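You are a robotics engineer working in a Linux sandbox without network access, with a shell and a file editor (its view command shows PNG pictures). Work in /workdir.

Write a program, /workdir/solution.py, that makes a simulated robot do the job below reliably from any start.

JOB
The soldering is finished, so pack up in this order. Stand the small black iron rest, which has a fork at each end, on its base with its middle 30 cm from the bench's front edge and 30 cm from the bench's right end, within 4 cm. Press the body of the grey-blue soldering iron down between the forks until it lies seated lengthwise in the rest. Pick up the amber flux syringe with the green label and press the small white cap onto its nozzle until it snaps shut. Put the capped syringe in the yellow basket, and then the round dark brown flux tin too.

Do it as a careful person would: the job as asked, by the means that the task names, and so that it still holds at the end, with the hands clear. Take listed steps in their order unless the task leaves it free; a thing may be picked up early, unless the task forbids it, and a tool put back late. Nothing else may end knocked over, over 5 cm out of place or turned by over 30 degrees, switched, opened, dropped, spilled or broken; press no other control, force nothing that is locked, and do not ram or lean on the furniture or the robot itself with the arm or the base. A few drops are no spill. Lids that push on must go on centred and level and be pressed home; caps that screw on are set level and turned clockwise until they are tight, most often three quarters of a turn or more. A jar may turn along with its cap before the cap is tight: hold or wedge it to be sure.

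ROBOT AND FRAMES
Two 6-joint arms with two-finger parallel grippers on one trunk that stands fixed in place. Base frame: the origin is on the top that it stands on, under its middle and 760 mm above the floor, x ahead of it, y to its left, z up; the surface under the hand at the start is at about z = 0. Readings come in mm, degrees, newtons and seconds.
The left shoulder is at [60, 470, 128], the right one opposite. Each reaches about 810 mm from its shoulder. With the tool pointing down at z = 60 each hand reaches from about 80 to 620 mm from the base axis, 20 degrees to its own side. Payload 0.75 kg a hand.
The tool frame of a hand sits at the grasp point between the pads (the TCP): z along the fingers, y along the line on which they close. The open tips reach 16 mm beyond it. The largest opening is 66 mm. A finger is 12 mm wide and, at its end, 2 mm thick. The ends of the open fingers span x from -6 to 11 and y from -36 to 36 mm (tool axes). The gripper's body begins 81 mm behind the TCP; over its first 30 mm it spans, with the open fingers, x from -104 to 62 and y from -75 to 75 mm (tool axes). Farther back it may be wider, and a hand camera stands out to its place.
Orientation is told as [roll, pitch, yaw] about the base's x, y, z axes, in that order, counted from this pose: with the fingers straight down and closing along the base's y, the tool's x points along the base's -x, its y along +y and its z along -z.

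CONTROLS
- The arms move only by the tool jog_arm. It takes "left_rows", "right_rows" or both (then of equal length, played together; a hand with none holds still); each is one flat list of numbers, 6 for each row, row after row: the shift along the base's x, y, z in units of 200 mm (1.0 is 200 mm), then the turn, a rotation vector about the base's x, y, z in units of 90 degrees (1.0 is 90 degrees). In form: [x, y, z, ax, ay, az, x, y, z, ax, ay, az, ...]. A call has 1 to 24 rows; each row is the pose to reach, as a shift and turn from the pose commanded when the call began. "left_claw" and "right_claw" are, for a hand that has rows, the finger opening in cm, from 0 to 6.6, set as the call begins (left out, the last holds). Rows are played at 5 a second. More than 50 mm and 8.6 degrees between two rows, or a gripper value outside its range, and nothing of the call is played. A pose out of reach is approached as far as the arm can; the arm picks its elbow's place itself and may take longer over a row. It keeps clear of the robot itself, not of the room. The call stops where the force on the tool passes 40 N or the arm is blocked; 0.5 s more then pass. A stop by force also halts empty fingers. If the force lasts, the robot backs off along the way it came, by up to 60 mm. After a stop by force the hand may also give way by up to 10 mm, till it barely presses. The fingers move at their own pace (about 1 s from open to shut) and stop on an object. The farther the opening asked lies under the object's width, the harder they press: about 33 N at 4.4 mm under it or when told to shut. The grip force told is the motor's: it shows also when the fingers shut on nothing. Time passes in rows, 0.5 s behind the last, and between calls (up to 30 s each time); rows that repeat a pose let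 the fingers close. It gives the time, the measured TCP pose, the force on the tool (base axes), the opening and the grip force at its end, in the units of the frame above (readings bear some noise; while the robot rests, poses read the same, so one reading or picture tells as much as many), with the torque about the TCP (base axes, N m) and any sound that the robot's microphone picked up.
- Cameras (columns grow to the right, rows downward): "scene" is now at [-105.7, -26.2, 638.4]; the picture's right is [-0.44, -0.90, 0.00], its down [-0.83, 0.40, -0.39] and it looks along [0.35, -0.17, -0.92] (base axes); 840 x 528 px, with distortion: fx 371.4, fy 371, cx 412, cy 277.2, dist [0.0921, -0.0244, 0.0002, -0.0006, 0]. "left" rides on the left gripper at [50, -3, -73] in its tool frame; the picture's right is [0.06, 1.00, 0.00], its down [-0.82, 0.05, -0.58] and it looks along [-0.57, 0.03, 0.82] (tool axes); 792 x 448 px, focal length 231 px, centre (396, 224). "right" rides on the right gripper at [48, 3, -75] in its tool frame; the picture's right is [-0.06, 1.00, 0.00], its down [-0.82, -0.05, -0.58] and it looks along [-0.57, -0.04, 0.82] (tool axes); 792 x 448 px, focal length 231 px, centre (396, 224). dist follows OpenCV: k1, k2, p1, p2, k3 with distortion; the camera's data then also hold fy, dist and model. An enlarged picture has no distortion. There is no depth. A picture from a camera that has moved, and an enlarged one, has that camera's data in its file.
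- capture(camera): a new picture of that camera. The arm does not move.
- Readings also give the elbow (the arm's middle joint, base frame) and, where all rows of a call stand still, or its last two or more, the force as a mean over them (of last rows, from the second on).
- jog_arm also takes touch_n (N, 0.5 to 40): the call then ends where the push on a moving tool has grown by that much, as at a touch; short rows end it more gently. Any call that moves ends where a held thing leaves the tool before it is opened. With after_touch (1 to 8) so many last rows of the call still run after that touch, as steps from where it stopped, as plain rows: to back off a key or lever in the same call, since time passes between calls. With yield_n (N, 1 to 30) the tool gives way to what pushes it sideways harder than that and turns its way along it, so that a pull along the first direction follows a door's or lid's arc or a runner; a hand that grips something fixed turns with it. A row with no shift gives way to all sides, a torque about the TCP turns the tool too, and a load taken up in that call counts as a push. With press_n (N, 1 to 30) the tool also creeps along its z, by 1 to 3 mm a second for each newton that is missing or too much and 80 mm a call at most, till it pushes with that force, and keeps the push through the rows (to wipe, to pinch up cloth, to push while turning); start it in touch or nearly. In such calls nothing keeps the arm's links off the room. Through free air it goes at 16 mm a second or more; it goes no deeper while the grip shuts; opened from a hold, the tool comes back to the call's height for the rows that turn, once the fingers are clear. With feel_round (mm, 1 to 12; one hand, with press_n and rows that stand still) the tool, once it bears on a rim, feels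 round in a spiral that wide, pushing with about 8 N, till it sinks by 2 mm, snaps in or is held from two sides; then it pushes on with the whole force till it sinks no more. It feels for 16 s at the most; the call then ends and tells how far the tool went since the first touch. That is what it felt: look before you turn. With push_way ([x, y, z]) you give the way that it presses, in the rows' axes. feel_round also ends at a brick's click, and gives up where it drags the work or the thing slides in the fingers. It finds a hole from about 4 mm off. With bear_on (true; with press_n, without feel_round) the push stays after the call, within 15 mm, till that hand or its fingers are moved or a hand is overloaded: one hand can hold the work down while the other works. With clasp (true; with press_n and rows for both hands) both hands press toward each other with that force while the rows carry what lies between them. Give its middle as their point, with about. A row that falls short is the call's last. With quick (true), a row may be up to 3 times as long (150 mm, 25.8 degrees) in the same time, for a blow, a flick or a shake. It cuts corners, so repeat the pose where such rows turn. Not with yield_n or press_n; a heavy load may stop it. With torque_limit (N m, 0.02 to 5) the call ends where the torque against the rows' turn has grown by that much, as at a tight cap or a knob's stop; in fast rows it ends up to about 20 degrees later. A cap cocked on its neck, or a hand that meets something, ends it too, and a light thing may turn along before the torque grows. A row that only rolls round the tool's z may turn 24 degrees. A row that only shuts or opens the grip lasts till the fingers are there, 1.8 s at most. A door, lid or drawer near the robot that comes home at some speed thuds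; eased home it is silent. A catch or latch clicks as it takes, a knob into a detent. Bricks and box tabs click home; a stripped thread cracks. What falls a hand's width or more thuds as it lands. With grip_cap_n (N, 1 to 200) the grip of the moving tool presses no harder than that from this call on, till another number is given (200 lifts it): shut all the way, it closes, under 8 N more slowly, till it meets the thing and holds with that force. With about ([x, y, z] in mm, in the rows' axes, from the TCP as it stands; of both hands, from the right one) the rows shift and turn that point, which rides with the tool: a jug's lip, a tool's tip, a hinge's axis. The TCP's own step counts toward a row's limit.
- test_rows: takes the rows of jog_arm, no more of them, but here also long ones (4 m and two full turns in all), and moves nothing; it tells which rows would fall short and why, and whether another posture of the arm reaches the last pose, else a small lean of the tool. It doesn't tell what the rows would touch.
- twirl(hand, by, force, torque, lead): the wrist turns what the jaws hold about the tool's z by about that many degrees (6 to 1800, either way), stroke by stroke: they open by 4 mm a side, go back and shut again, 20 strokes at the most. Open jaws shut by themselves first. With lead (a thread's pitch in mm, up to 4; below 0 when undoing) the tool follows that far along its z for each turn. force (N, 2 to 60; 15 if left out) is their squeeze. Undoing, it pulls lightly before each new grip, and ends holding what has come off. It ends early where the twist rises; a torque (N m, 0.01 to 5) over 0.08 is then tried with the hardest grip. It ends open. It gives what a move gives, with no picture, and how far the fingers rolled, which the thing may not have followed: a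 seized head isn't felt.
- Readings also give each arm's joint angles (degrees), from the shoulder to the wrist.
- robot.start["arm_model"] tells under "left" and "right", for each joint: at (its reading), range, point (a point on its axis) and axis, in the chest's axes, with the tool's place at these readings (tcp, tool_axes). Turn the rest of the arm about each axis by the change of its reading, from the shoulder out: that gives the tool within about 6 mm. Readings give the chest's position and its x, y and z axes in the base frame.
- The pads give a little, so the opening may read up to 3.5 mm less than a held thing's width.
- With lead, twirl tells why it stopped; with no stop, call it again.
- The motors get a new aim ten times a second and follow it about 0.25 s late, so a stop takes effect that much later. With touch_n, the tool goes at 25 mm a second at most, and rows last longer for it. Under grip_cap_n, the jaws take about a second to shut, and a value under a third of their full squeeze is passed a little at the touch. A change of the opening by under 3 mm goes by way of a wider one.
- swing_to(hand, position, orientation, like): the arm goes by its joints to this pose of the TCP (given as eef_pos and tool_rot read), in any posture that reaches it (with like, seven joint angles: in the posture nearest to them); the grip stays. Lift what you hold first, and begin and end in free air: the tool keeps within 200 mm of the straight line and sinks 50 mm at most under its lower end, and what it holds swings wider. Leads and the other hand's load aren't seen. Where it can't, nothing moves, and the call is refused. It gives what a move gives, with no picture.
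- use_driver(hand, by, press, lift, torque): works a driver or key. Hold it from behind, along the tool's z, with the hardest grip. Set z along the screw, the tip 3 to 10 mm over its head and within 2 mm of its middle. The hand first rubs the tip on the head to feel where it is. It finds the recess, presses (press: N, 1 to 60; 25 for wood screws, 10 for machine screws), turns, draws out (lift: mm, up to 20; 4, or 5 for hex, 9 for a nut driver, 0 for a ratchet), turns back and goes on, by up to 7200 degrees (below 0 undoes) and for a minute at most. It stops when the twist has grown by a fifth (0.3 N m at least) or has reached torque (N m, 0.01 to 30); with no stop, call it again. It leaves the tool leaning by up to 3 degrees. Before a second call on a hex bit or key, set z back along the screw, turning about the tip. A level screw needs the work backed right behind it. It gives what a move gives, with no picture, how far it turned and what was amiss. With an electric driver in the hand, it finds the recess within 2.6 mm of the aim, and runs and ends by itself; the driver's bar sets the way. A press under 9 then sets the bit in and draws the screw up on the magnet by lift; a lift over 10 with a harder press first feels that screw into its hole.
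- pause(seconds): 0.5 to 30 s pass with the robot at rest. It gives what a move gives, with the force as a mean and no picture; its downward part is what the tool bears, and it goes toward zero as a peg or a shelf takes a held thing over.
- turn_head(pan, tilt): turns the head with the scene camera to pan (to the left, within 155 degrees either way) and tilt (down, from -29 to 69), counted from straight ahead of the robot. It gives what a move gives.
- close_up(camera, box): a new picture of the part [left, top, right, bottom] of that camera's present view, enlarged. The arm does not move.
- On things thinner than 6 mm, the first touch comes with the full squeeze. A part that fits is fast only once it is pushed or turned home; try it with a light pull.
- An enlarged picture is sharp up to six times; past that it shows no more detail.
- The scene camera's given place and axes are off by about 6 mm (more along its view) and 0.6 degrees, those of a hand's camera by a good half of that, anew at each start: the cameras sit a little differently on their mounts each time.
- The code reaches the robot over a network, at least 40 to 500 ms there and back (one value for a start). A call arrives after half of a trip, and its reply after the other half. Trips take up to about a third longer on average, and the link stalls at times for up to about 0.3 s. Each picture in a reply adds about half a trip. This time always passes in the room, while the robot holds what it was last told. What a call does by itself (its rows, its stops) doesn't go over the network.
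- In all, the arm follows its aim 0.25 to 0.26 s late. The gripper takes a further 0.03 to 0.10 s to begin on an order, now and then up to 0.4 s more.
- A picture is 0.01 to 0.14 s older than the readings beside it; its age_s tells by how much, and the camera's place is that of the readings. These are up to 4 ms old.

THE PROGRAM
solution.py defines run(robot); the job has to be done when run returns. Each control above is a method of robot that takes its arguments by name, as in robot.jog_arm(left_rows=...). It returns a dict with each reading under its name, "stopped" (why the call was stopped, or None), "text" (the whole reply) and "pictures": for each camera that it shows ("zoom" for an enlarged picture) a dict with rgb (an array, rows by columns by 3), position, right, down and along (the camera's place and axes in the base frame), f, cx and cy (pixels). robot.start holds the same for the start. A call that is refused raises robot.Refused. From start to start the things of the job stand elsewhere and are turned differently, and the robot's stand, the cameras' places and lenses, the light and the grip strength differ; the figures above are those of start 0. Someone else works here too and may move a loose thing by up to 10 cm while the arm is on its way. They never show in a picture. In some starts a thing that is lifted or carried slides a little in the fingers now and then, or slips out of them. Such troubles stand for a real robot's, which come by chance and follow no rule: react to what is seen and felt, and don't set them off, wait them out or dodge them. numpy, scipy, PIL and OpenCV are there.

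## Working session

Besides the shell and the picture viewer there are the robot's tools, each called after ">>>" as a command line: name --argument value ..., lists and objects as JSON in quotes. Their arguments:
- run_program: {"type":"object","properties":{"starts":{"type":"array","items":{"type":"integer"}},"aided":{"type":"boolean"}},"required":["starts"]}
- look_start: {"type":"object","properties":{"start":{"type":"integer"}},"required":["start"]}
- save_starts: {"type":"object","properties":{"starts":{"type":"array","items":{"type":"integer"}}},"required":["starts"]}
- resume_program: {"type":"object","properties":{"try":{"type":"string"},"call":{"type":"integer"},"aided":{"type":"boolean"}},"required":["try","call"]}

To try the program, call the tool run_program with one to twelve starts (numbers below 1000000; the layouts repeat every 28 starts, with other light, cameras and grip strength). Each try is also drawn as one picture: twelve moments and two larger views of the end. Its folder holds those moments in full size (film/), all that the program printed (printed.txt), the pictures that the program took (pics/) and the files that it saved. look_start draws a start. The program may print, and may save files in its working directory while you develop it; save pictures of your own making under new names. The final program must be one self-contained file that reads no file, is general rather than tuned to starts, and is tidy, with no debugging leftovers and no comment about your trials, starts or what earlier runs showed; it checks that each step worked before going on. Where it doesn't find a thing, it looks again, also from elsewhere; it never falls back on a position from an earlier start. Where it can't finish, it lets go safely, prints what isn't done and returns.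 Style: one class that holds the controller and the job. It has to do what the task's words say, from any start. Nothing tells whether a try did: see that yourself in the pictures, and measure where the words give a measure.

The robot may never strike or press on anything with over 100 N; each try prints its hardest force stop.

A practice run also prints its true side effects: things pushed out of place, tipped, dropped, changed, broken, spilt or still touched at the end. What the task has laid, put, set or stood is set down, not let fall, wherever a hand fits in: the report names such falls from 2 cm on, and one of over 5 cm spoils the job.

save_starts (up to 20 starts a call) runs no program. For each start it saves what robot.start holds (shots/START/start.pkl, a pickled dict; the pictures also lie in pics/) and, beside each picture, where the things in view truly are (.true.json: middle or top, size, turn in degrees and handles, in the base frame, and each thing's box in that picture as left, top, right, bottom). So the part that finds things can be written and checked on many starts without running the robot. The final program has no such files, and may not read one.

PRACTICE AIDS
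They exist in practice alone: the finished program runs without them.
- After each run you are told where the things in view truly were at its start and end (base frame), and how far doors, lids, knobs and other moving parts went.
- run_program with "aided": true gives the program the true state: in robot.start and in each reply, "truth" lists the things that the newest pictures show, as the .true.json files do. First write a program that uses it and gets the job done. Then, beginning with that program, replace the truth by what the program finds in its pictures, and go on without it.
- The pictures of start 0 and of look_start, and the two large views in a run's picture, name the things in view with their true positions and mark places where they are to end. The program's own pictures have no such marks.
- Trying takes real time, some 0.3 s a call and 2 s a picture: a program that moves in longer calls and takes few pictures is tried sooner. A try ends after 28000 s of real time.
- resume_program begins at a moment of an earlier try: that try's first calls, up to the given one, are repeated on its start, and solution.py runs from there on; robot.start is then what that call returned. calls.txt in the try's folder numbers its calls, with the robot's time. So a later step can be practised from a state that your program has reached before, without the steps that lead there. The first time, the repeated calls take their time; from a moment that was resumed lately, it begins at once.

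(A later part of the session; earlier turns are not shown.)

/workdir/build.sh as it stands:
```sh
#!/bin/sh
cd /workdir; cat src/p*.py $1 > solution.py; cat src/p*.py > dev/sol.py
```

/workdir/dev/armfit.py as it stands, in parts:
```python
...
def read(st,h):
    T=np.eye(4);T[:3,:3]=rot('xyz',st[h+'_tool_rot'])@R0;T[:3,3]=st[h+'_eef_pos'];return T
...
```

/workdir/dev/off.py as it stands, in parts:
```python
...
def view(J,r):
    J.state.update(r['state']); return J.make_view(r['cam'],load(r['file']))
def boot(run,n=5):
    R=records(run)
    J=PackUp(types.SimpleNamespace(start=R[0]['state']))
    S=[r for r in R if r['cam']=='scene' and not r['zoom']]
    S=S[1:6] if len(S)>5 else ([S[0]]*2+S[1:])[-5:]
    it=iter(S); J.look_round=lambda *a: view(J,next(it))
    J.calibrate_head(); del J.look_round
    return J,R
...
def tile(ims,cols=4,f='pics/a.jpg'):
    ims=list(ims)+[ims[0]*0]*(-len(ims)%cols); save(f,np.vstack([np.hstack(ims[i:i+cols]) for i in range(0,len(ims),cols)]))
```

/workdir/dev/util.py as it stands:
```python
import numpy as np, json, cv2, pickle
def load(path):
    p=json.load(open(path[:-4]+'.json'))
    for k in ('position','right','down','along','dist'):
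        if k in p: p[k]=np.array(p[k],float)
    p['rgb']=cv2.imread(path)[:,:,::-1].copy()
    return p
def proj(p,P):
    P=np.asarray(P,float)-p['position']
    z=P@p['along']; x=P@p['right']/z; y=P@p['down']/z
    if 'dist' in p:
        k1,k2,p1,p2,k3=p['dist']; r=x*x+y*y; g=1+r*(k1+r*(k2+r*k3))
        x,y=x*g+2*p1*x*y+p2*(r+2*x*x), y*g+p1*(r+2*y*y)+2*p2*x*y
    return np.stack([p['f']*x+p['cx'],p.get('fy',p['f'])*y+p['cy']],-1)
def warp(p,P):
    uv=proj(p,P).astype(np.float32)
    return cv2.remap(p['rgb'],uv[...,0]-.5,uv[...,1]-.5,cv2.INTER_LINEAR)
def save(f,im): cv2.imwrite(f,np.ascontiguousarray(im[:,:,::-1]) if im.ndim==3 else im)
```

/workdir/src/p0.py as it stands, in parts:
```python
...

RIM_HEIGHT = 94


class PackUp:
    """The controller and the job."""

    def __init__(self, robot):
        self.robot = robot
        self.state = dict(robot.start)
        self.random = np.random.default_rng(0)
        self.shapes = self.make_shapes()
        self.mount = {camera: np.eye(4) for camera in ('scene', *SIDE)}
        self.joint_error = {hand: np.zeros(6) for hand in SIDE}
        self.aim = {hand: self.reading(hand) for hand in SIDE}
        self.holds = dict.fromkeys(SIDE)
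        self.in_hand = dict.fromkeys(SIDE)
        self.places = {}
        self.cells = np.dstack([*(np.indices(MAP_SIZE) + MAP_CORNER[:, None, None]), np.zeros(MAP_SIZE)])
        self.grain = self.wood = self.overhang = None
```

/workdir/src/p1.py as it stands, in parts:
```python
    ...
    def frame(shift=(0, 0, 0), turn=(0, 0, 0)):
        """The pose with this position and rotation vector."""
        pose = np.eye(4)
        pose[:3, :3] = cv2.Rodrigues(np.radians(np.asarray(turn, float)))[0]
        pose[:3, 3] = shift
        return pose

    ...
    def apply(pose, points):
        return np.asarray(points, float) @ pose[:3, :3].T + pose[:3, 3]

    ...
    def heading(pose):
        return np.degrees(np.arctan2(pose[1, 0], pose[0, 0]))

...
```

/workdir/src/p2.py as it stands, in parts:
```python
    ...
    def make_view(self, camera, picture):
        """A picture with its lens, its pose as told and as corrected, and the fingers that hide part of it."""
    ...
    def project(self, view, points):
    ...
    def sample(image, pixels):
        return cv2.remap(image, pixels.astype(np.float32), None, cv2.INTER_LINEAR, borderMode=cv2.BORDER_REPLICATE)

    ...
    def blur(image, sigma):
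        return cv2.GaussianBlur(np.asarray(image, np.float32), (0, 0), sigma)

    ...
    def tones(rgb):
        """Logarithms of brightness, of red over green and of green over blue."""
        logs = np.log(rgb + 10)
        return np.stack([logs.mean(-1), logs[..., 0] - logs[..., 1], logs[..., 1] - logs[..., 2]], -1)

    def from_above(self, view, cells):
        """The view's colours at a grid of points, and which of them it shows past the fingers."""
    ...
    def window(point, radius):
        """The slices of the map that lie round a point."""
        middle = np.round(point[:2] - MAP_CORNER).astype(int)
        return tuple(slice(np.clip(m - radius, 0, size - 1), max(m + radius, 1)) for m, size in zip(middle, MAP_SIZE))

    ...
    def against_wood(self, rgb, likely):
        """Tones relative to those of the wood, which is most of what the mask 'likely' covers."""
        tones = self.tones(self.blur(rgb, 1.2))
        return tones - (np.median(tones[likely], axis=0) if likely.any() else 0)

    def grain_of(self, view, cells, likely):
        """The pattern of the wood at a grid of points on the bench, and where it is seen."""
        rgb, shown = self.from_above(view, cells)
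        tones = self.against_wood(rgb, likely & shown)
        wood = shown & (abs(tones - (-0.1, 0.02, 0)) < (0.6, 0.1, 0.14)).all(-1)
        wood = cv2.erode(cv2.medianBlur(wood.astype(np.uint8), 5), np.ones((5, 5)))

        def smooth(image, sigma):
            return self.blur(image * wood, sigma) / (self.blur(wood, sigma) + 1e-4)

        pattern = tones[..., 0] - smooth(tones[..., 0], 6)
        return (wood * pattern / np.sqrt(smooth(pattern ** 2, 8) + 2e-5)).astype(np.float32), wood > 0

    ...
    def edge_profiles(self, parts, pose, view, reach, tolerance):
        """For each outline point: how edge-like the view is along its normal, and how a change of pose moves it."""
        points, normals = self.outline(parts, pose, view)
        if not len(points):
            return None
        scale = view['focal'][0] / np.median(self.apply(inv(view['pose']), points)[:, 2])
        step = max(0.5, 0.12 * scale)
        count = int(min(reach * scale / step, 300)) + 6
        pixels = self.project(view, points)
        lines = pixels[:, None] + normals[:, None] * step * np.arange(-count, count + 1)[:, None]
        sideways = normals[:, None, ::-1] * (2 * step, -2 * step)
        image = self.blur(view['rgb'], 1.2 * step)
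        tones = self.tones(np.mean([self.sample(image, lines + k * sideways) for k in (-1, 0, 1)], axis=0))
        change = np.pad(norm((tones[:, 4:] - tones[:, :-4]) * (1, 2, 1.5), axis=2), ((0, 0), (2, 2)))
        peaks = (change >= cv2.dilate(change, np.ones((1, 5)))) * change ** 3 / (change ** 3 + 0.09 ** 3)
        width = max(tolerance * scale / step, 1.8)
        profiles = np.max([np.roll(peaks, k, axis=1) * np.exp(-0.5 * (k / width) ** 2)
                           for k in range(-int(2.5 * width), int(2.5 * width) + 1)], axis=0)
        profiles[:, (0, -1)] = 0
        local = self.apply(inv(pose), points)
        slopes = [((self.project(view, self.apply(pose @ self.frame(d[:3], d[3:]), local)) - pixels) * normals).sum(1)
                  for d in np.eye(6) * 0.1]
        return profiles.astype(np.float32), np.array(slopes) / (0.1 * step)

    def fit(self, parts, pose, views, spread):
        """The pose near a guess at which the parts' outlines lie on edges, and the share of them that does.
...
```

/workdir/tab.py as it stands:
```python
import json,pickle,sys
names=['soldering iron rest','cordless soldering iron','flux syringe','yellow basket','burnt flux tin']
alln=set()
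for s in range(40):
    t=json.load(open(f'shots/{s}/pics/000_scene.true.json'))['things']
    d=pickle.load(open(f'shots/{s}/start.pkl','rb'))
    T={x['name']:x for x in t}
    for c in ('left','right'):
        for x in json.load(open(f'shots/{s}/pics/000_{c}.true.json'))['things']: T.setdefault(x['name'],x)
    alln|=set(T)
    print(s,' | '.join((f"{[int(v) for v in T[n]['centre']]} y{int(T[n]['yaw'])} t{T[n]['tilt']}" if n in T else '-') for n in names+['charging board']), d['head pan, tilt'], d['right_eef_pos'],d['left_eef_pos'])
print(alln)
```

```bash
cd /workdir; python tab.py | head -28 | sed 's/ t0//g; s/ t90//'
```

```text
0 [365, -118, 14] y167 | [32, -224, 9] y97 | [121, -166, 9] y-81 | [275, 120, 47] y-90 | [115, 11, 5] y-12 | [280, -370, 3] y-90 [-25.8, 67.2] [286.0, -357.1, 282.4] [396.9, 469.3, 279.1]
1 [346, -103, 14] y-140 | [81, -290, 9] y-41 | [121, -166, 9] y-81 | [275, 120, 47] y-90 | [188, -50, 5] y168 | [280, -370, 3] y-90 [-27.5, 61.4] [324.7, -382.6, 323.7] [300.1, 469.9, 319.7]
2 [300, -201, 14] y133 | [62, -323, 9] y166 | [121, -216, 9] y-81 | [274, 70, 47] y-90 | [4, -117, 5] y170 | [280, -420, 3] y-90 [5.5, 62.8] [348.2, -411.9, 282.2] [397.1, 469.6, 277.7]
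3 [317, -145, 14] y-31 | [26, -193, 9] y94 | [121, -166, 9] y-81 | [275, 120, 47] y-90 | [113, -42, 5] y-107 | [280, -370, 3] y-90 [-26.8, 62.9] [289.9, -302.7, 337.8] [300.8, 469.9, 325.5]
4 [315, -252, 14] y-57 | [62, -297, 9] y-87 | [121, -166, 9] y-81 | [275, 120, 47] y-90 | [34, 91, 5] y162 | [280, -370, 3] y-90 [-22.6, 67.6] [352.6, -423.9, 304.2] [397.3, 470.5, 300.2]
5 [230, -236, 14] y88 | [-85, -354, 9] y14 | [21, -266, 9] y-81 | [175, 20, 47] y-90 | [-93, -105, 5] y144 | - [2.6, 68.8] [361.2, -453.9, 318.1] [300.4, 470.0, 326.8]
6 [365, -101, 14] y-138 | [110, -303, 9] y-90 | [121, -166, 9] y-81 | [275, 120, 47] y-90 | [146, -30, 5] y-56 | [280, -370, 3] y-90 [-22.9, 67.7] [349.2, -411.0, 282.3] [396.7, 469.6, 277.4]
7 [346, -171, 14] y83 | [-8, -247, 9] y-106 | [121, -166, 9] y-81 | [274, 120, 47] y-90 | [52, -96, 5] y156 | [280, -370, 3] y-90 [-25.4, 63.9] [271.1, -349.5, 340.2] [300.0, 470.4, 325.8]
8 [296, -154, 14] y5 | [81, -313, 9] y-18 | [121, -216, 9] y-81 | [275, 70, 47] y-90 | [130, -64, 5] y16 | [280, -420, 3] y-90 [4.5, 61.9] [331.4, -463.6, 353.4] [300.4, 470.2, 326.1]
9 [291, -154, 14] y-70 | [50, -263, 9] y108 | [121, -166, 9] y-81 | [275, 120, 47] y-90 | [93, 63, 5] y83 | [280, -370, 3] y-90 [-14.2, 67.3] [338.4, -415.3, 308.9] [397.4, 469.6, 305.4]
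10 [350, -171, 14] y70 | [-7, -208, 9] y103 | [121, -166, 9] y-81 | [274, 120, 47] y-90 | [125, 84, 5] y52 | [280, -370, 3] y-90 [-26.4, 66.6] [317.6, -425.0, 282.7] [397.0, 470.4, 278.5]
11 [207, -134, 14] y-77 | [-69, -308, 9] y-62 | [21, -166, 9] y-81 | [175, 120, 47] y-90 | - | [180, -370, 3] y-90 [-30.9, 68.8] [287.0, -440.2, 314.9] [300.2, 469.7, 326.5]
12 [356, -120, 14] y156 | [30, -203, 9] y109 | [121, -166, 9] y-81 | [275, 120, 47] y-90 | [227, -50, 5] y-172 | [280, -370, 3] y-90 [-12.1, 68.4] [278.2, -364.7, 308.7] [397.0, 469.6, 303.5]
13 [346, -102, 14] y15 | [21, -273, 9] y-47 | [121, -166, 9] y-81 | [274, 120, 47] y-90 | [56, 81, 5] y-177 | [280, -370, 3] y-90 [-27.3, 68.8] [305.4, -286.1, 281.9] [396.6, 469.7, 277.0]
14 [343, -214, 14] y-179 | [80, -343, 9] y-172 | [121, -216, 9] y-81 | [275, 70, 47] y-90 | [100, 39, 5] y-4 | [280, -420, 3] y-90 [5.5, 68.8] [261.1, -381.6, 352.0] [300.8, 470.1, 326.2]
15 [361, -247, 14] y-77 | [33, -293, 9] y-86 | [121, -216, 9] y-81 | [275, 70, 47] y-90 | [115, -45, 5] y68 | [280, -420, 3] y-90 [5.6, 68.8] [261.5, -326.8, 364.3] [300.7, 470.2, 326.4]
16 [379, -169, 14] y-104 | [31, -301, 9] y-76 | [121, -216, 9] y-81 | [275, 70, 47] y-90 | [115, -62, 5] y-54 | [280, -420, 3] y-90 [9.2, 67.9] [262.2, -409.6, 282.6] [397.0, 469.8, 278.7]
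17 [262, -200, 14] y33 | [-82, -306, 9] y77 | [21, -266, 9] y-81 | [175, 20, 47] y-90 | [-90, -126, 5] y-91 | - [1.5, 68.8] [305.7, -429.4, 362.3] [300.5, 469.9, 326.6]
18 [352, -129, 14] y148 | [22, -292, 9] y-167 | [121, -166, 9] y-81 | [274, 120, 47] y-90 | [116, 50, 5] y-77 | [280, -370, 3] y-90 [-21.3, 57.2] [300.1, -396.1, 303.1] [396.6, 470.5, 299.6]
19 [302, -125, 14] y67 | [110, -303, 9] y-90 | [121, -166, 9] y-81 | [275, 120, 47] y-90 | [2, -105, 5] y147 | [280, -370, 3] y-90 [-24.4, 68.5] [312.2, -468.4, 331.5] [300.2, 469.5, 326.5]
20 [260, -164, 14] y89 | [-29, -330, 9] y162 | [71, -216, 9] y-81 | [224, 70, 47] y-90 | [-46, -128, 5] y50 | - [5.4, 68.8] [274.6, -365.6, 311.5] [396.9, 470.9, 306.1]
21 [317, -93, 14] y64 | [0, -248, 9] y-122 | [121, -166, 9] y-81 | [274, 120, 47] y-90 | [37, 106, 5] y-52 | [280, -370, 3] y-90 [-18.0, 68.8] [300.1, -331.0, 310.1] [396.5, 469.8, 305.0]
22 [359, -136, 14] y21 | [5, -213, 9] y118 | [121, -166, 9] y-81 | [274, 120, 47] y-90 | [96, 23, 5] y-73 | [280, -370, 3] y-90 [-23.1, 62.8] [267.3, -322.5, 363.7] [300.2, 469.6, 326.5]
23 [307, -160, 14] y115 | [66, -293, 9] y0 | [121, -216, 9] y-81 | [275, 70, 47] y-90 | [18, -113, 5] y-63 | [280, -420, 3] y-90 [9.4, 68.3] [286.2, -305.6, 347.8] [300.8, 470.0, 325.5]
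24 [317, -252, 14] y-52 | [-4, -288, 9] y88 | [121, -216, 9] y-81 | [275, 70, 47] y-90 | [88, -126, 5] y-166 | [280, -420, 3] y-90 [4.6, 66.4] [320.8, -341.2, 281.8] [396.7, 470.7, 276.7]
25 [321, -150, 14] y33 | [58, -254, 9] y180 | [121, -166, 9] y-81 | [275, 120, 47] y-90 | [121, 60, 5] y36 | [280, -370, 3] y-90 [-20.1, 63.9] [293.7, -346.2, 323.9] [300.7, 470.6, 319.9]
26 [251, -124, 14] y-89 | [16, -226, 9] y95 | [71, -216, 9] y-81 | [225, 70, 47] y-90 | [-64, -93, 5] y-68 | - [9.2, 68.8] [226.9, -351.7, 385.9] [300.3, 470.3, 326.1]
27 [311, -137, 14] y-74 | [24, -286, 9] y-85 | [121, -166, 9] y-81 | [275, 120, 47] y-90 | [147, -69, 5] y-67 | [280, -370, 3] y-90 [-24.9, 68.8] [353.1, -482.6, 314.3] [300.2, 469.7, 326.7]
```

```bash
cd /workdir; cat > dev/t1.py <<'E'
from off import *
ims=[]
for run in ['runs/007_start40','runs/007_start45','runs/007_start39']:
    J,R=boot(run)
    S=[r for r in R if r['cam']=='scene' and not r['zoom']][1:6]
    for r in (S[4],S[3],S[0]):
        v=view(J,r); rgb,sh=J.from_above(v,J.cells); im=(rgb*sh[...,None]).astype(np.uint8)[::-1,::-1]
        ims.append(cv2.resize(im,None,fx=.55,fy=.55,interpolation=cv2.INTER_AREA))
tile(ims,3)
E
python dev/t1.py
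```

```text
(no output)
```

View /workdir/pics/a.jpg

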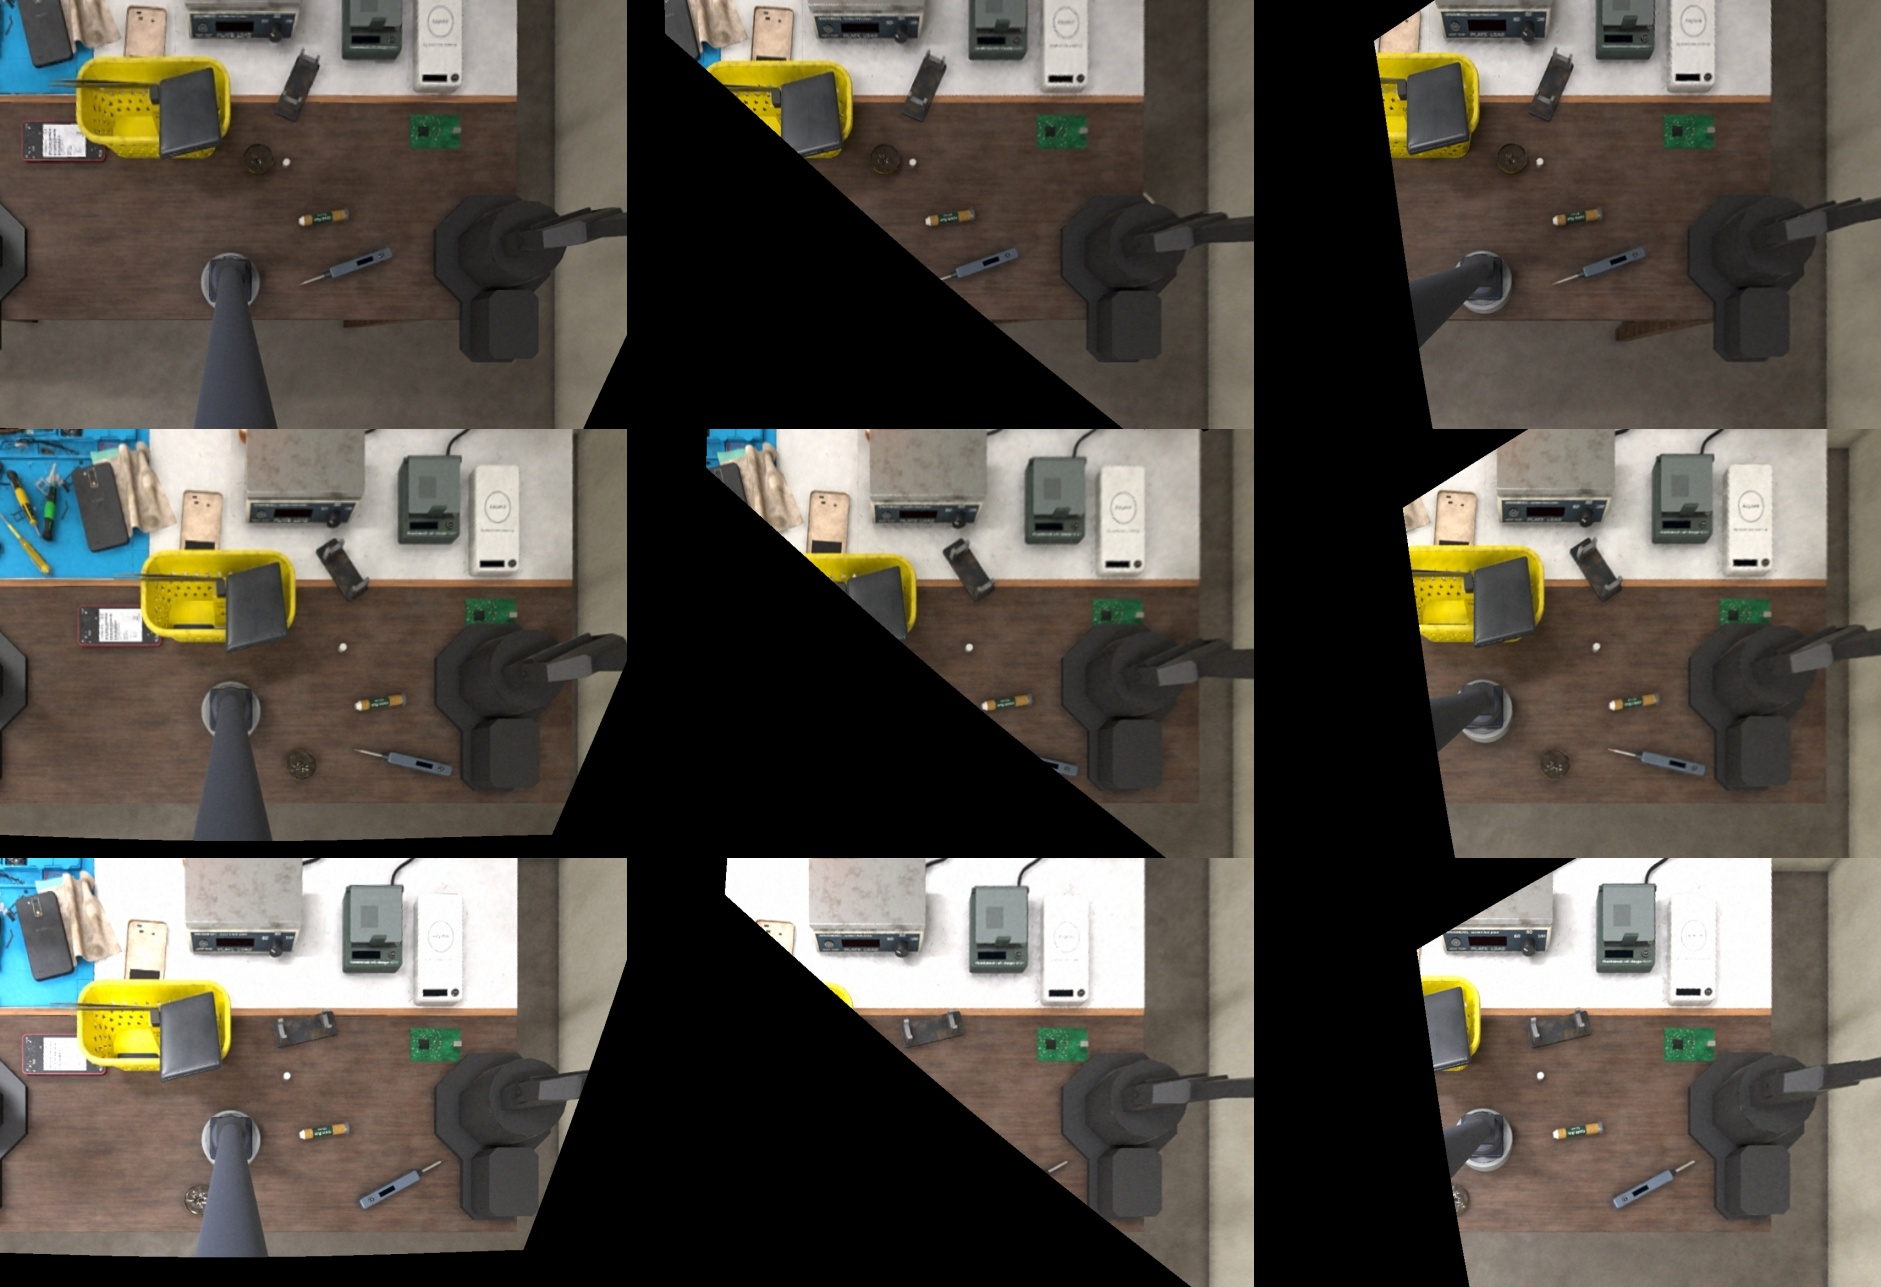

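```bash
cd /workdir; cat > dev/t2.py <<'E'
from off import *
import json
def shot(s):
    d=pickle.load(open(f'/workdir/shots/{s}/start.pkl','rb'))
    J=PackUp(types.SimpleNamespace(start=d)); v=J.make_view('scene',d['pictures']['scene'])
    T={x['name']:x for x in json.load(open(f'/workdir/shots/{s}/pics/000_scene.true.json'))['things']}
    likely=(abs(J.cells[..., 0] - 30) < 70) & (abs(abs(J.cells[..., 1]) - 200) < 120)
    J.grain,J.wood=J.grain_of(v,J.cells,likely)
    return J,v,T
if __name__=='__main__':
    ims=[]
    for run in ['runs/007_start40','runs/007_start45','runs/007_start39']:
        J,R=boot(run); ims.append(J.wood)
    for s in (1,2,3,4,5,6,7,8,9): ims.append(shot(s)[0].wood)
    tile([cv2.resize(np.dstack([m[::-1,::-1].astype(np.uint8)*255]*3),None,fx=.35,fy=.35,interpolation=cv2.INTER_AREA) for m in ims],3)
E
python dev/t2.py
```

```text
(no output)
```

View /workdir/pics/a.jpg

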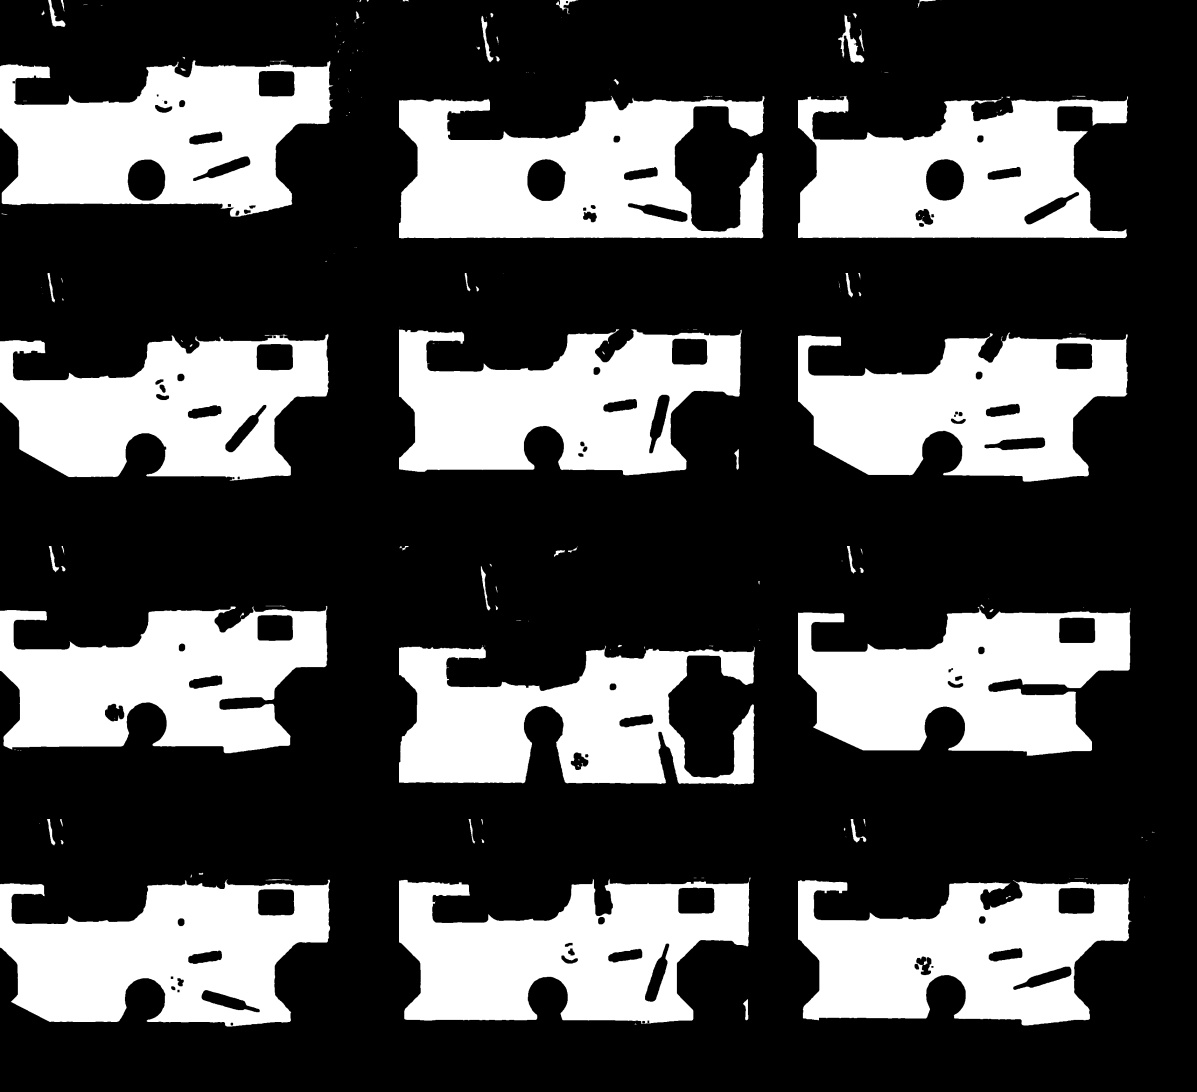

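```bash
cd /workdir; cat > dev/t3.py <<'E'
from t2 import *
NAMES={'rest':'soldering iron rest','iron':'cordless soldering iron','syringe':'flux syringe','tin':'burnt flux tin','basket':'yellow basket'}
def truth(J,T,n):
    if n=='cap':
        b=T['flux syringe']['centre']; return J.frame((b[0]+99,b[1]+66,6))
    if NAMES[n] not in T: return None
    t=T[NAMES[n]]; c=list(t['centre']); c[2]={'rest':0,'iron':8.5,'syringe':9,'tin':5,'basket':0}[n]
    return J.frame(c,(0,0,t['yaw']+(180 if n=='syringe' else 0)))
if __name__=='__main__':
  ims=[]
  for s in range(0,40):
    J,v,T=shot(s); P=truth(J,T,'tin')
    if P is None: continue
    rgb,sh=J.from_above(v,J.cells+(0,0,8)); t=J.against_wood(rgb,J.wood&sh)
    w=J.window(P[:3,3],45)
    a=np.hstack([rgb[w]*1.5,np.dstack([128+t[w][...,0]*200]*3),np.dstack([128+t[w][...,1]*1000]*3),np.dstack([128+t[w][...,2]*1000]*3)]).clip(0,255).astype(np.uint8)
    ims.append(a)
  tile(ims,4)
E
python dev/t3.py
```

```text
(no output)
```

View /workdir/pics/a.jpg

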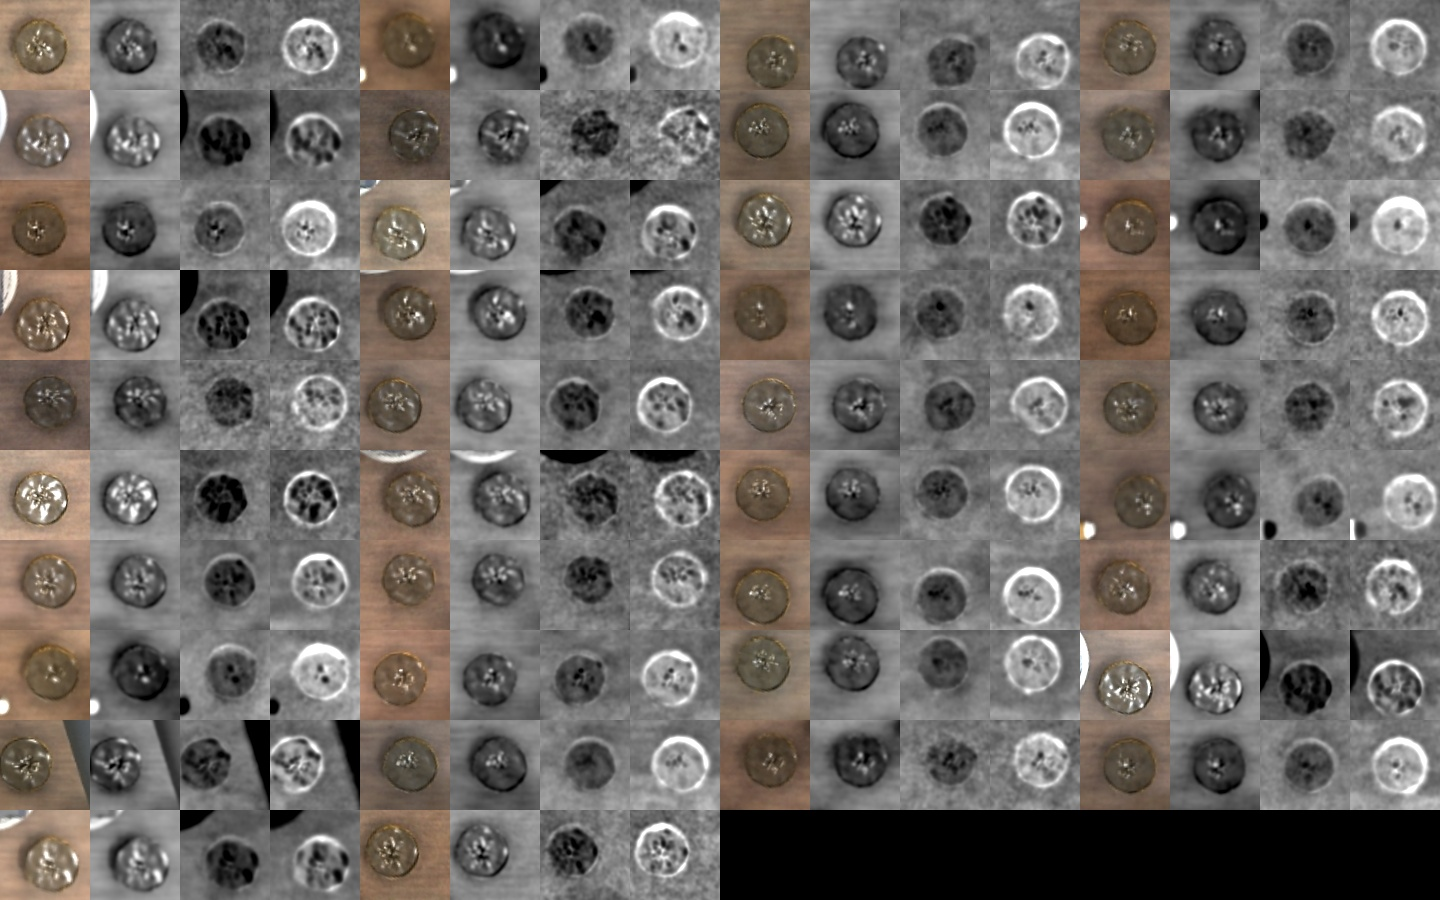

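```bash
cd /workdir; cat > dev/t4.py <<'E'
from t3 import *
M=np.array([[1,0,0],[0,1,1],[0,-.5,.5]])
reg={'rest':('rest',6,(-45,45),14),'iron':('iron',14,(-80,22),6),'amber':('syringe',12,(24,33),5),'amber2':('syringe',12,(-33,-18),5),'green':('syringe',12,(-12,18),5),'nozzle':('syringe',10,(38,42),3),'flange':('syringe',10,(-42,-38),5),'tin':('tin',8,(-16,16),16),'cap':('cap',9,(-3,3),3),'basket':('basket',94,(-80,-10),58)}
S={k:[] for k in list(reg)+['wood','floor']}
F={}
for s in range(40):
    J,v,T=shot(s); rgb,sh=J.from_above(v,J.cells); t=J.tones(J.blur(rgb,1.2)); w=np.median(t[J.wood],0)
    S['wood'].append((t[J.wood][::200]-w)@M.T)
    fx=T['flux syringe']['centre'][0]-181
    m=sh&(J.cells[...,0]<fx-30)&(abs(abs(J.cells[...,1])-180)<80); S['floor'].append((t[m][::20]-w)@M.T)
    for n in ('rest','iron','syringe','tin','cap','basket'):
        P=truth(J,T,n)
        if P is not None: F[s,n]=J.fit(J.shapes[n],P,[v],(8,8,0,0,0,2 if n not in('tin','cap') else 0))
    for k,(n,z,xs,h) in reg.items():
        if (s,n) not in F: continue
        P=F[s,n][0]; g=np.dstack(np.broadcast_arrays(np.arange(*xs)[:,None],np.arange(-h,h+1)[None],0)); c=J.apply(P,g); c[...,2]=z
        S[k].append((J.tones(J.sample(J.blur(v['rgb'],.6),J.project(v,c))).reshape(-1,3)-w)@M.T)
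pickle.dump(F,open('dev/F.pkl','wb'))
for k,a in S.items():
    a=[x for x in a if len(x)]; med=np.array([np.median(x,0) for x in a]); A=np.vstack(a)
    print(f'{k:8}','px 10/50/90',*np.percentile(A,(10,50,90),axis=0).T,' medians min/max',*np.percentile(med,(0,100),axis=0).T)
for n in ('rest','iron','syringe','tin','cap','basket'): print(n,np.sort([q for (s,m),(P,q) in F.items() if m==n])[[0,1,2,3,10,20,-1]])
E
time python dev/t4.py
```

```text
rest     px 10/50/90 [-0.35 -0.2   0.14] [-0.32 -0.26 -0.12] [0.01 0.03 0.04]  medians min/max [-0.33 -0.14] [-0.28 -0.22] [0.02 0.03]
iron     px 10/50/90 [-1.06  0.22  0.3 ] [-0.68 -0.51 -0.46] [0.01 0.02 0.03]  medians min/max [0.17 0.29] [-0.53 -0.49] [0.02 0.03]
amber    px 10/50/90 [0.24 0.32 0.38] [0.25 0.47 0.52] [0.13 0.17 0.19]  medians min/max [-0.17  0.39] [-0.34  0.52] [-0.    0.21]
amber2   px 10/50/90 [0.22 0.27 0.31] [0.38 0.51 0.55] [0.15 0.18 0.2 ]  medians min/max [0.12 0.34] [-0.37  0.55] [0.04 0.19]
green    px 10/50/90 [-0.32  0.07  0.35] [-0.4  -0.36 -0.29] [0.13 0.17 0.23]  medians min/max [-0.    0.34] [-0.38  0.1 ] [0.15 0.18]
nozzle   px 10/50/90 [0.79 0.95 1.02] [-0.3  -0.25 -0.22] [0.02 0.03 0.04]  medians min/max [-0.04  1.05] [-0.32  0.54] [0.   0.19]
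flange   px 10/50/90 [0.14 0.28 0.41] [-0.24 -0.09  0.1 ] [0.03 0.05 0.09]  medians min/max [-0.17  0.35] [-0.37  0.12] [-0.01  0.21]
tin      px 10/50/90 [-0.42 -0.25  0.06] [-0.15 -0.05  0.  ] [0.03 0.04 0.06]  medians min/max [-0.43  0.01] [-0.15  0.  ] [0.03 0.06]
cap      px 10/50/90 [0.75 0.96 1.01] [-0.3  -0.26 -0.22] [0.01 0.03 0.04]  medians min/max [-0.25  1.03] [-0.37  0.05] [-0.01  0.04]
basket   px 10/50/90 [-0.15  0.07  0.52] [0.74 1.9  2.71] [0.47 1.01 1.43]  medians min/max [-0.01  0.41] [1.13 2.17] [0.71 1.14]
wood     px 10/50/90 [-0.18  0.    0.15] [-0.04 -0.    0.06] [-0.01  0.    0.01]  medians min/max [-0.01  0.01] [-0.  0.] [-0.  0.]
floor    px 10/50/90 [0.11 0.23 0.38] [-0.18 -0.16 -0.15] [0.03 0.04 0.05]  medians min/max [0.08 0.32] [-0.18 -0.15] [0.04 0.04]
rest [0.59 0.59 0.6  0.6  0.66 0.7  0.83]
iron [0.6  0.61 0.62 0.66 0.73 0.79 0.92]
syringe [0.4  0.54 0.58 0.72 0.77 0.79 0.85]
tin [0.65 0.65 0.66 0.67 0.71 0.73 0.8 ]
cap [0.34 0.42 0.42 0.65 0.77 0.82 0.91]
basket [0.45 0.51 0.51 0.52 0.58 0.61 0.71]
real	0m32.199s
user	0m53.343s
sys	0m0.783s
```

```bash
cd /workdir; python - <<'E'
import re
p=open('src/p2.py').read()
p=p.replace('''        """Logarithms of brightness, of red over green and of green over blue."""
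        logs = np.log(rgb + 10)
        return np.stack([logs.mean(-1), logs[..., 0] - logs[..., 1], logs[..., 1] - logs[..., 2]], -1)
''','''        """Brightness, warmth and greenness, on a logarithmic scale."""
        red, green, blue = np.moveaxis(np.log(rgb + 10), -1, 0)
        return np.stack([(red + green + blue) / 3, red - blue, green - (red + blue) / 2], -1)
''')
p=p.replace("(abs(tones - (-0.1, 0.02, 0)) < (0.6, 0.1, 0.14))","(abs(tones - (-0.1, 0.06, 0)) < (0.6, 0.18, 0.035))")
p=p.replace("* (1, 2, 1.5), axis=2)","* (1, 1.25, 2.5), axis=2)")
open('src/p2.py','w').write(p)
p=open('src/p0.py').read()
p=p.replace('''RIM_HEIGHT = 94
''','''RIM_HEIGHT = 94

# Tones relative to the bench's wood: the usual value and the tolerance.
COLOURS = {
    'black': ((-0.15, -0.25, 0.03), (0.45, 0.13, 0.035)),
    'blue': ((-0.1, -0.55, 0.02), (1.3, 0.17, 0.05)),
    'amber': ((0.25, 0.48, 0.18), (0.6, 0.27, 0.09)),
    'green': ((0.0, -0.35, 0.18), (0.8, 0.2, 0.09)),
    'white': ((0.95, -0.26, 0.03), (0.45, 0.15, 0.05)),
    'brown': ((-0.15, -0.04, 0.052), (0.7, 0.14, 0.03)),
    'yellow': ((0.2, 1.7, 0.95), (1.0, 1.4, 0.7)),
}
# How a thing looks from above: the height of its middle, that of its top, and its patches of colour,
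# each as (colour, least x, greatest x, half width).
LOOKS = {
    'basket': (0, RIM_HEIGHT, [('yellow', -118, 118, 66)]),
    'rest': (0, 8, [('black', -56, 56, 23)]),
    'iron': (8.5, 11, [('blue', -88, 28, 11)]),
    'syringe': (9, 10, [('amber', -36, -15, 9), ('green', -15, 21, 9), ('amber', 21, 36, 9), ('white', 36, 43, 6)]),
    'cap': (6, 7, [('white', -6, 6, 6)]),
    'tin': (5, 7, [('brown', -24, 24, 24)]),
}
''')
open('src/p0.py','w').write(p)
E
cat > src/p3.py <<'E'

    # ------------------------------------------------------------------ finding things

    def likeness(self, view, cells, likely, colour):
        """How much each of a grid of points has a colour, from 0 to 1."""
        rgb, shown = self.from_above(view, cells)
        usual, tolerance = COLOURS[colour]
        return (shown / (1 + (((self.against_wood(rgb, likely & shown) - usual) / tolerance) ** 4).sum(-1))).astype(np.float32)

    def candidates(self, name, view):
        """Up to four poses at which the view has the colours of a thing, each with a score from 0 to 1."""
        middle, top, patches = LOOKS[name]
        cells = self.cells[::2, ::2]
        reach = int(max(np.hypot(max(-low, high), half) for _, low, high, half in patches) / 2) + 8
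        offsets = 2.0 * np.moveaxis(np.mgrid[-reach:reach + 1, -reach:reach + 1, :1], 0, -1)[:, :, 0]
        yaws = np.arange(0, 360, 360 if name in ROUND else 7.5)
        scores = np.zeros((len(yaws), *cells.shape[:2]), np.float32)
        for colour, low, high, half in patches:
            likeness = self.likeness(view, cells + (0, 0, top), self.wood[::2, ::2], colour)
            for score, yaw in zip(scores, yaws):
                x, y, _ = np.moveaxis(self.apply(self.frame(turn=(0, 0, -yaw)), offsets), -1, 0)
                outside = np.max([low - x, x - high, abs(y) - half], axis=0)
                patch, border = outside < 0, abs(outside - 8) < 5
                score += cv2.filter2D(likeness, -1, patch / patch.sum() - border / border.sum()) / len(patches)
        found = []
        for _ in range(4):
            turn, i, j = np.unravel_index(scores.argmax(), scores.shape)
            found.append((self.frame(cells[i, j] + (0, 0, middle), (0, 0, yaws[turn])), scores[turn, i, j]))
            scores[:, norm(cells - cells[i, j], axis=-1) < 1.5 * reach] = 0
        return [(pose, score) for pose, score in found if score > 0.2]

    def find_corner(self):
        """The pose of the bench's front right corner, with x leading away from the front edge."""
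        wood = self.cells[cv2.morphologyEx(self.wood.astype(np.uint8), cv2.MORPH_OPEN, np.ones((15, 15))) > 0]
        marks = np.arange(-900, 900, 3)

        def profile(points, yaw):
            return np.histogram(points @ self.frame(turn=(0, 0, yaw))[:3, 0], marks)[0] / 3

        yaws = np.arange(-20, 20.1, 0.5)
        rises = np.array([counts[2:] - counts[:-2] for counts in (profile(wood, yaw) for yaw in yaws)])
        turn, front = np.unravel_index(rises.argmax(), rises.shape)
        end = np.argmax(profile(wood, yaws[turn] + 90) > 60)
        return self.frame(turn=(0, 0, yaws[turn])) @ self.frame((marks[front + 1], marks[end] - 2, 0))
E
sed -i "s/^RIM_HEIGHT = 94/RIM_HEIGHT = 94\nROUND = ('cap', 'tin')/" src/p0.py
./build.sh
cat > dev/t5.py <<'E'
from t3 import *
F=pickle.load(open('dev/F.pkl','rb'))
out={n:[] for n in LOOKS}
for s in range(40):
    J,v,T=shot(s)
    c=J.find_corner(); g=J.apply(c,(300,300,0)); b=T['flux syringe']['centre']; print(s,np.round(g[:2]-(b[0]+119,b[1]-54)),J.heading(c).round(1),end='; ')
    for n in LOOKS:
        C=J.candidates(n,v); P=truth(J,T,n)
        if P is None: print('none',n,[(p[:2,3],sc) for p,sc in C]); continue
        good=[(sc,norm(p[:2,3]-F[s,n][0][:2,3]),(J.heading(p)-J.heading(P)+90)%180-90) for p,sc in C if norm(p[:2,3]-P[:2,3])<(75 if n=='iron' else 30)]
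        bad=[sc for p,sc in C if norm(p[:2,3]-P[:2,3])>=(75 if n=='iron' else 30)]
        out[n].append((*(good[0] if good else (0,0,0)),max(bad+[0])))
print()
for n,a in out.items():
    a=np.array(a); print(n,'true',np.sort(a[:,0])[[0,1,2,20,-1]],'false',np.sort(a[:,3])[[20,-3,-2,-1]],'dist',np.sort(a[:,1])[[20,-3,-2,-1]],'yaw',np.sort(abs(a[:,2]))[[20,-2,-1]],'worst margin',(a[:,0]-a[:,3]).min(),(a[:,0]-a[:,3]).argmin())
E
time python dev/t5.py
```

```text
0 [-2. -3.] -0.5; 1 [-3.  5.] 0.0; 2 [15. 13.] 0.0; 3 [-2. -0.] -0.5; 4 [6. 8.] 0.0; 5 [ 1. 24.] 0.0; 6 [ -6. -10.] 0.0; 7 [-3.  2.] 0.0; 8 [  3. -11.] 0.0; 9 [ 4. -3.] -0.5; 10 [-8.  6.] -0.5; 11 [ 8. 13.] -0.5; none tin [(array([ 180., -526.]), np.float32(0.38549265)), (array([364., 250.]), np.float32(0.2999394)), (array([ 158., -574.]), np.float32(0.29593474)), (array([ -16., -562.]), np.float32(0.29336032))]
12 [2. 1.] 0.5; 13 [ 7. -0.] -0.5; 14 [-5. 14.] -0.5; 15 [ -6. -11.] 0.0; 16 [-2.  5.] -0.5; 17 [-2.  4.] 0.5; 18 [ -2. -12.] -0.5; 19 [-3.  2.] 0.0; 20 [4. 6.] 0.5; 21 [3. 2.] 0.0; 22 [0. 2.] 0.0; 23 [ -5. -13.] -0.5; 24 [ 6. 28.] 0.0; 25 [-1. 13.] 0.5; 26 [-7.  7.] 0.0; 27 [ 9. -7.] 0.0; 28 [-2. -3.] -0.5; 29 [-3. 11.] 0.0; 30 [  1. -13.] -0.5; 31 [-17. -15.] -0.5; 32 [12.  8.] 0.0; 33 [ -2. -36.] 0.0; 34 [-2.  6.] -0.5; 35 [-4. 10.] 0.5; 36 [ 0. 10.] 0.0; 37 [6. 5.] 0.0; 38 [-2. -3.] -0.5; 39 [ 1. -1.] 0.0; none tin [(array([ 176., -538.]), np.float32(0.3955197)), (array([ -18., -578.]), np.float32(0.33086854)), (array([ -66., -578.]), np.float32(0.31493402)), (array([ 148., -588.]), np.float32(0.2927945))]

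basket true [0.   0.   0.   0.   0.45] false [0.39 0.43 0.43 0.44] dist [ 0.   12.78 13.18 14.26] yaw [0.  7.5 7.5] worst margin -0.4367228150367737 16
rest true [0.63 0.63 0.64 0.67 0.71] false [0.49 0.53 0.53 0.54] dist [3.87 6.37 7.16 7.25] yaw [2.  4.5 7. ] worst margin 0.09953343868255615 17
iron true [0.71 0.71 0.72 0.76 0.88] false [0.44 0.65 0.65 0.69] dist [56.12 59.77 59.97 64.49] yaw [2. 4. 4.] worst margin 0.14545553922653198 11
syringe true [0.7  0.7  0.7  0.74 0.78] false [0.23 0.24 0.25 0.25] dist [ 1.48 11.11 11.72 28.75] yaw [1.5 1.5 1.5] worst margin 0.46303707361221313 35
cap true [0.81 0.81 0.83 0.89 0.93] false [0.74 0.8  0.82 0.88] dist [ 1.   14.44 14.63 14.68] yaw [0. 0. 0.] worst margin 0.03456765413284302 15
tin true [0.43 0.44 0.52 0.7  0.78] false [0.41 0.54 0.54 0.65] dist [2.04 5.41 5.5  5.82] yaw [50. 83. 89.] worst margin 0.025237977504730225 20
real	2m49.731s
user	2m58.177s
sys	0m1.642s
```

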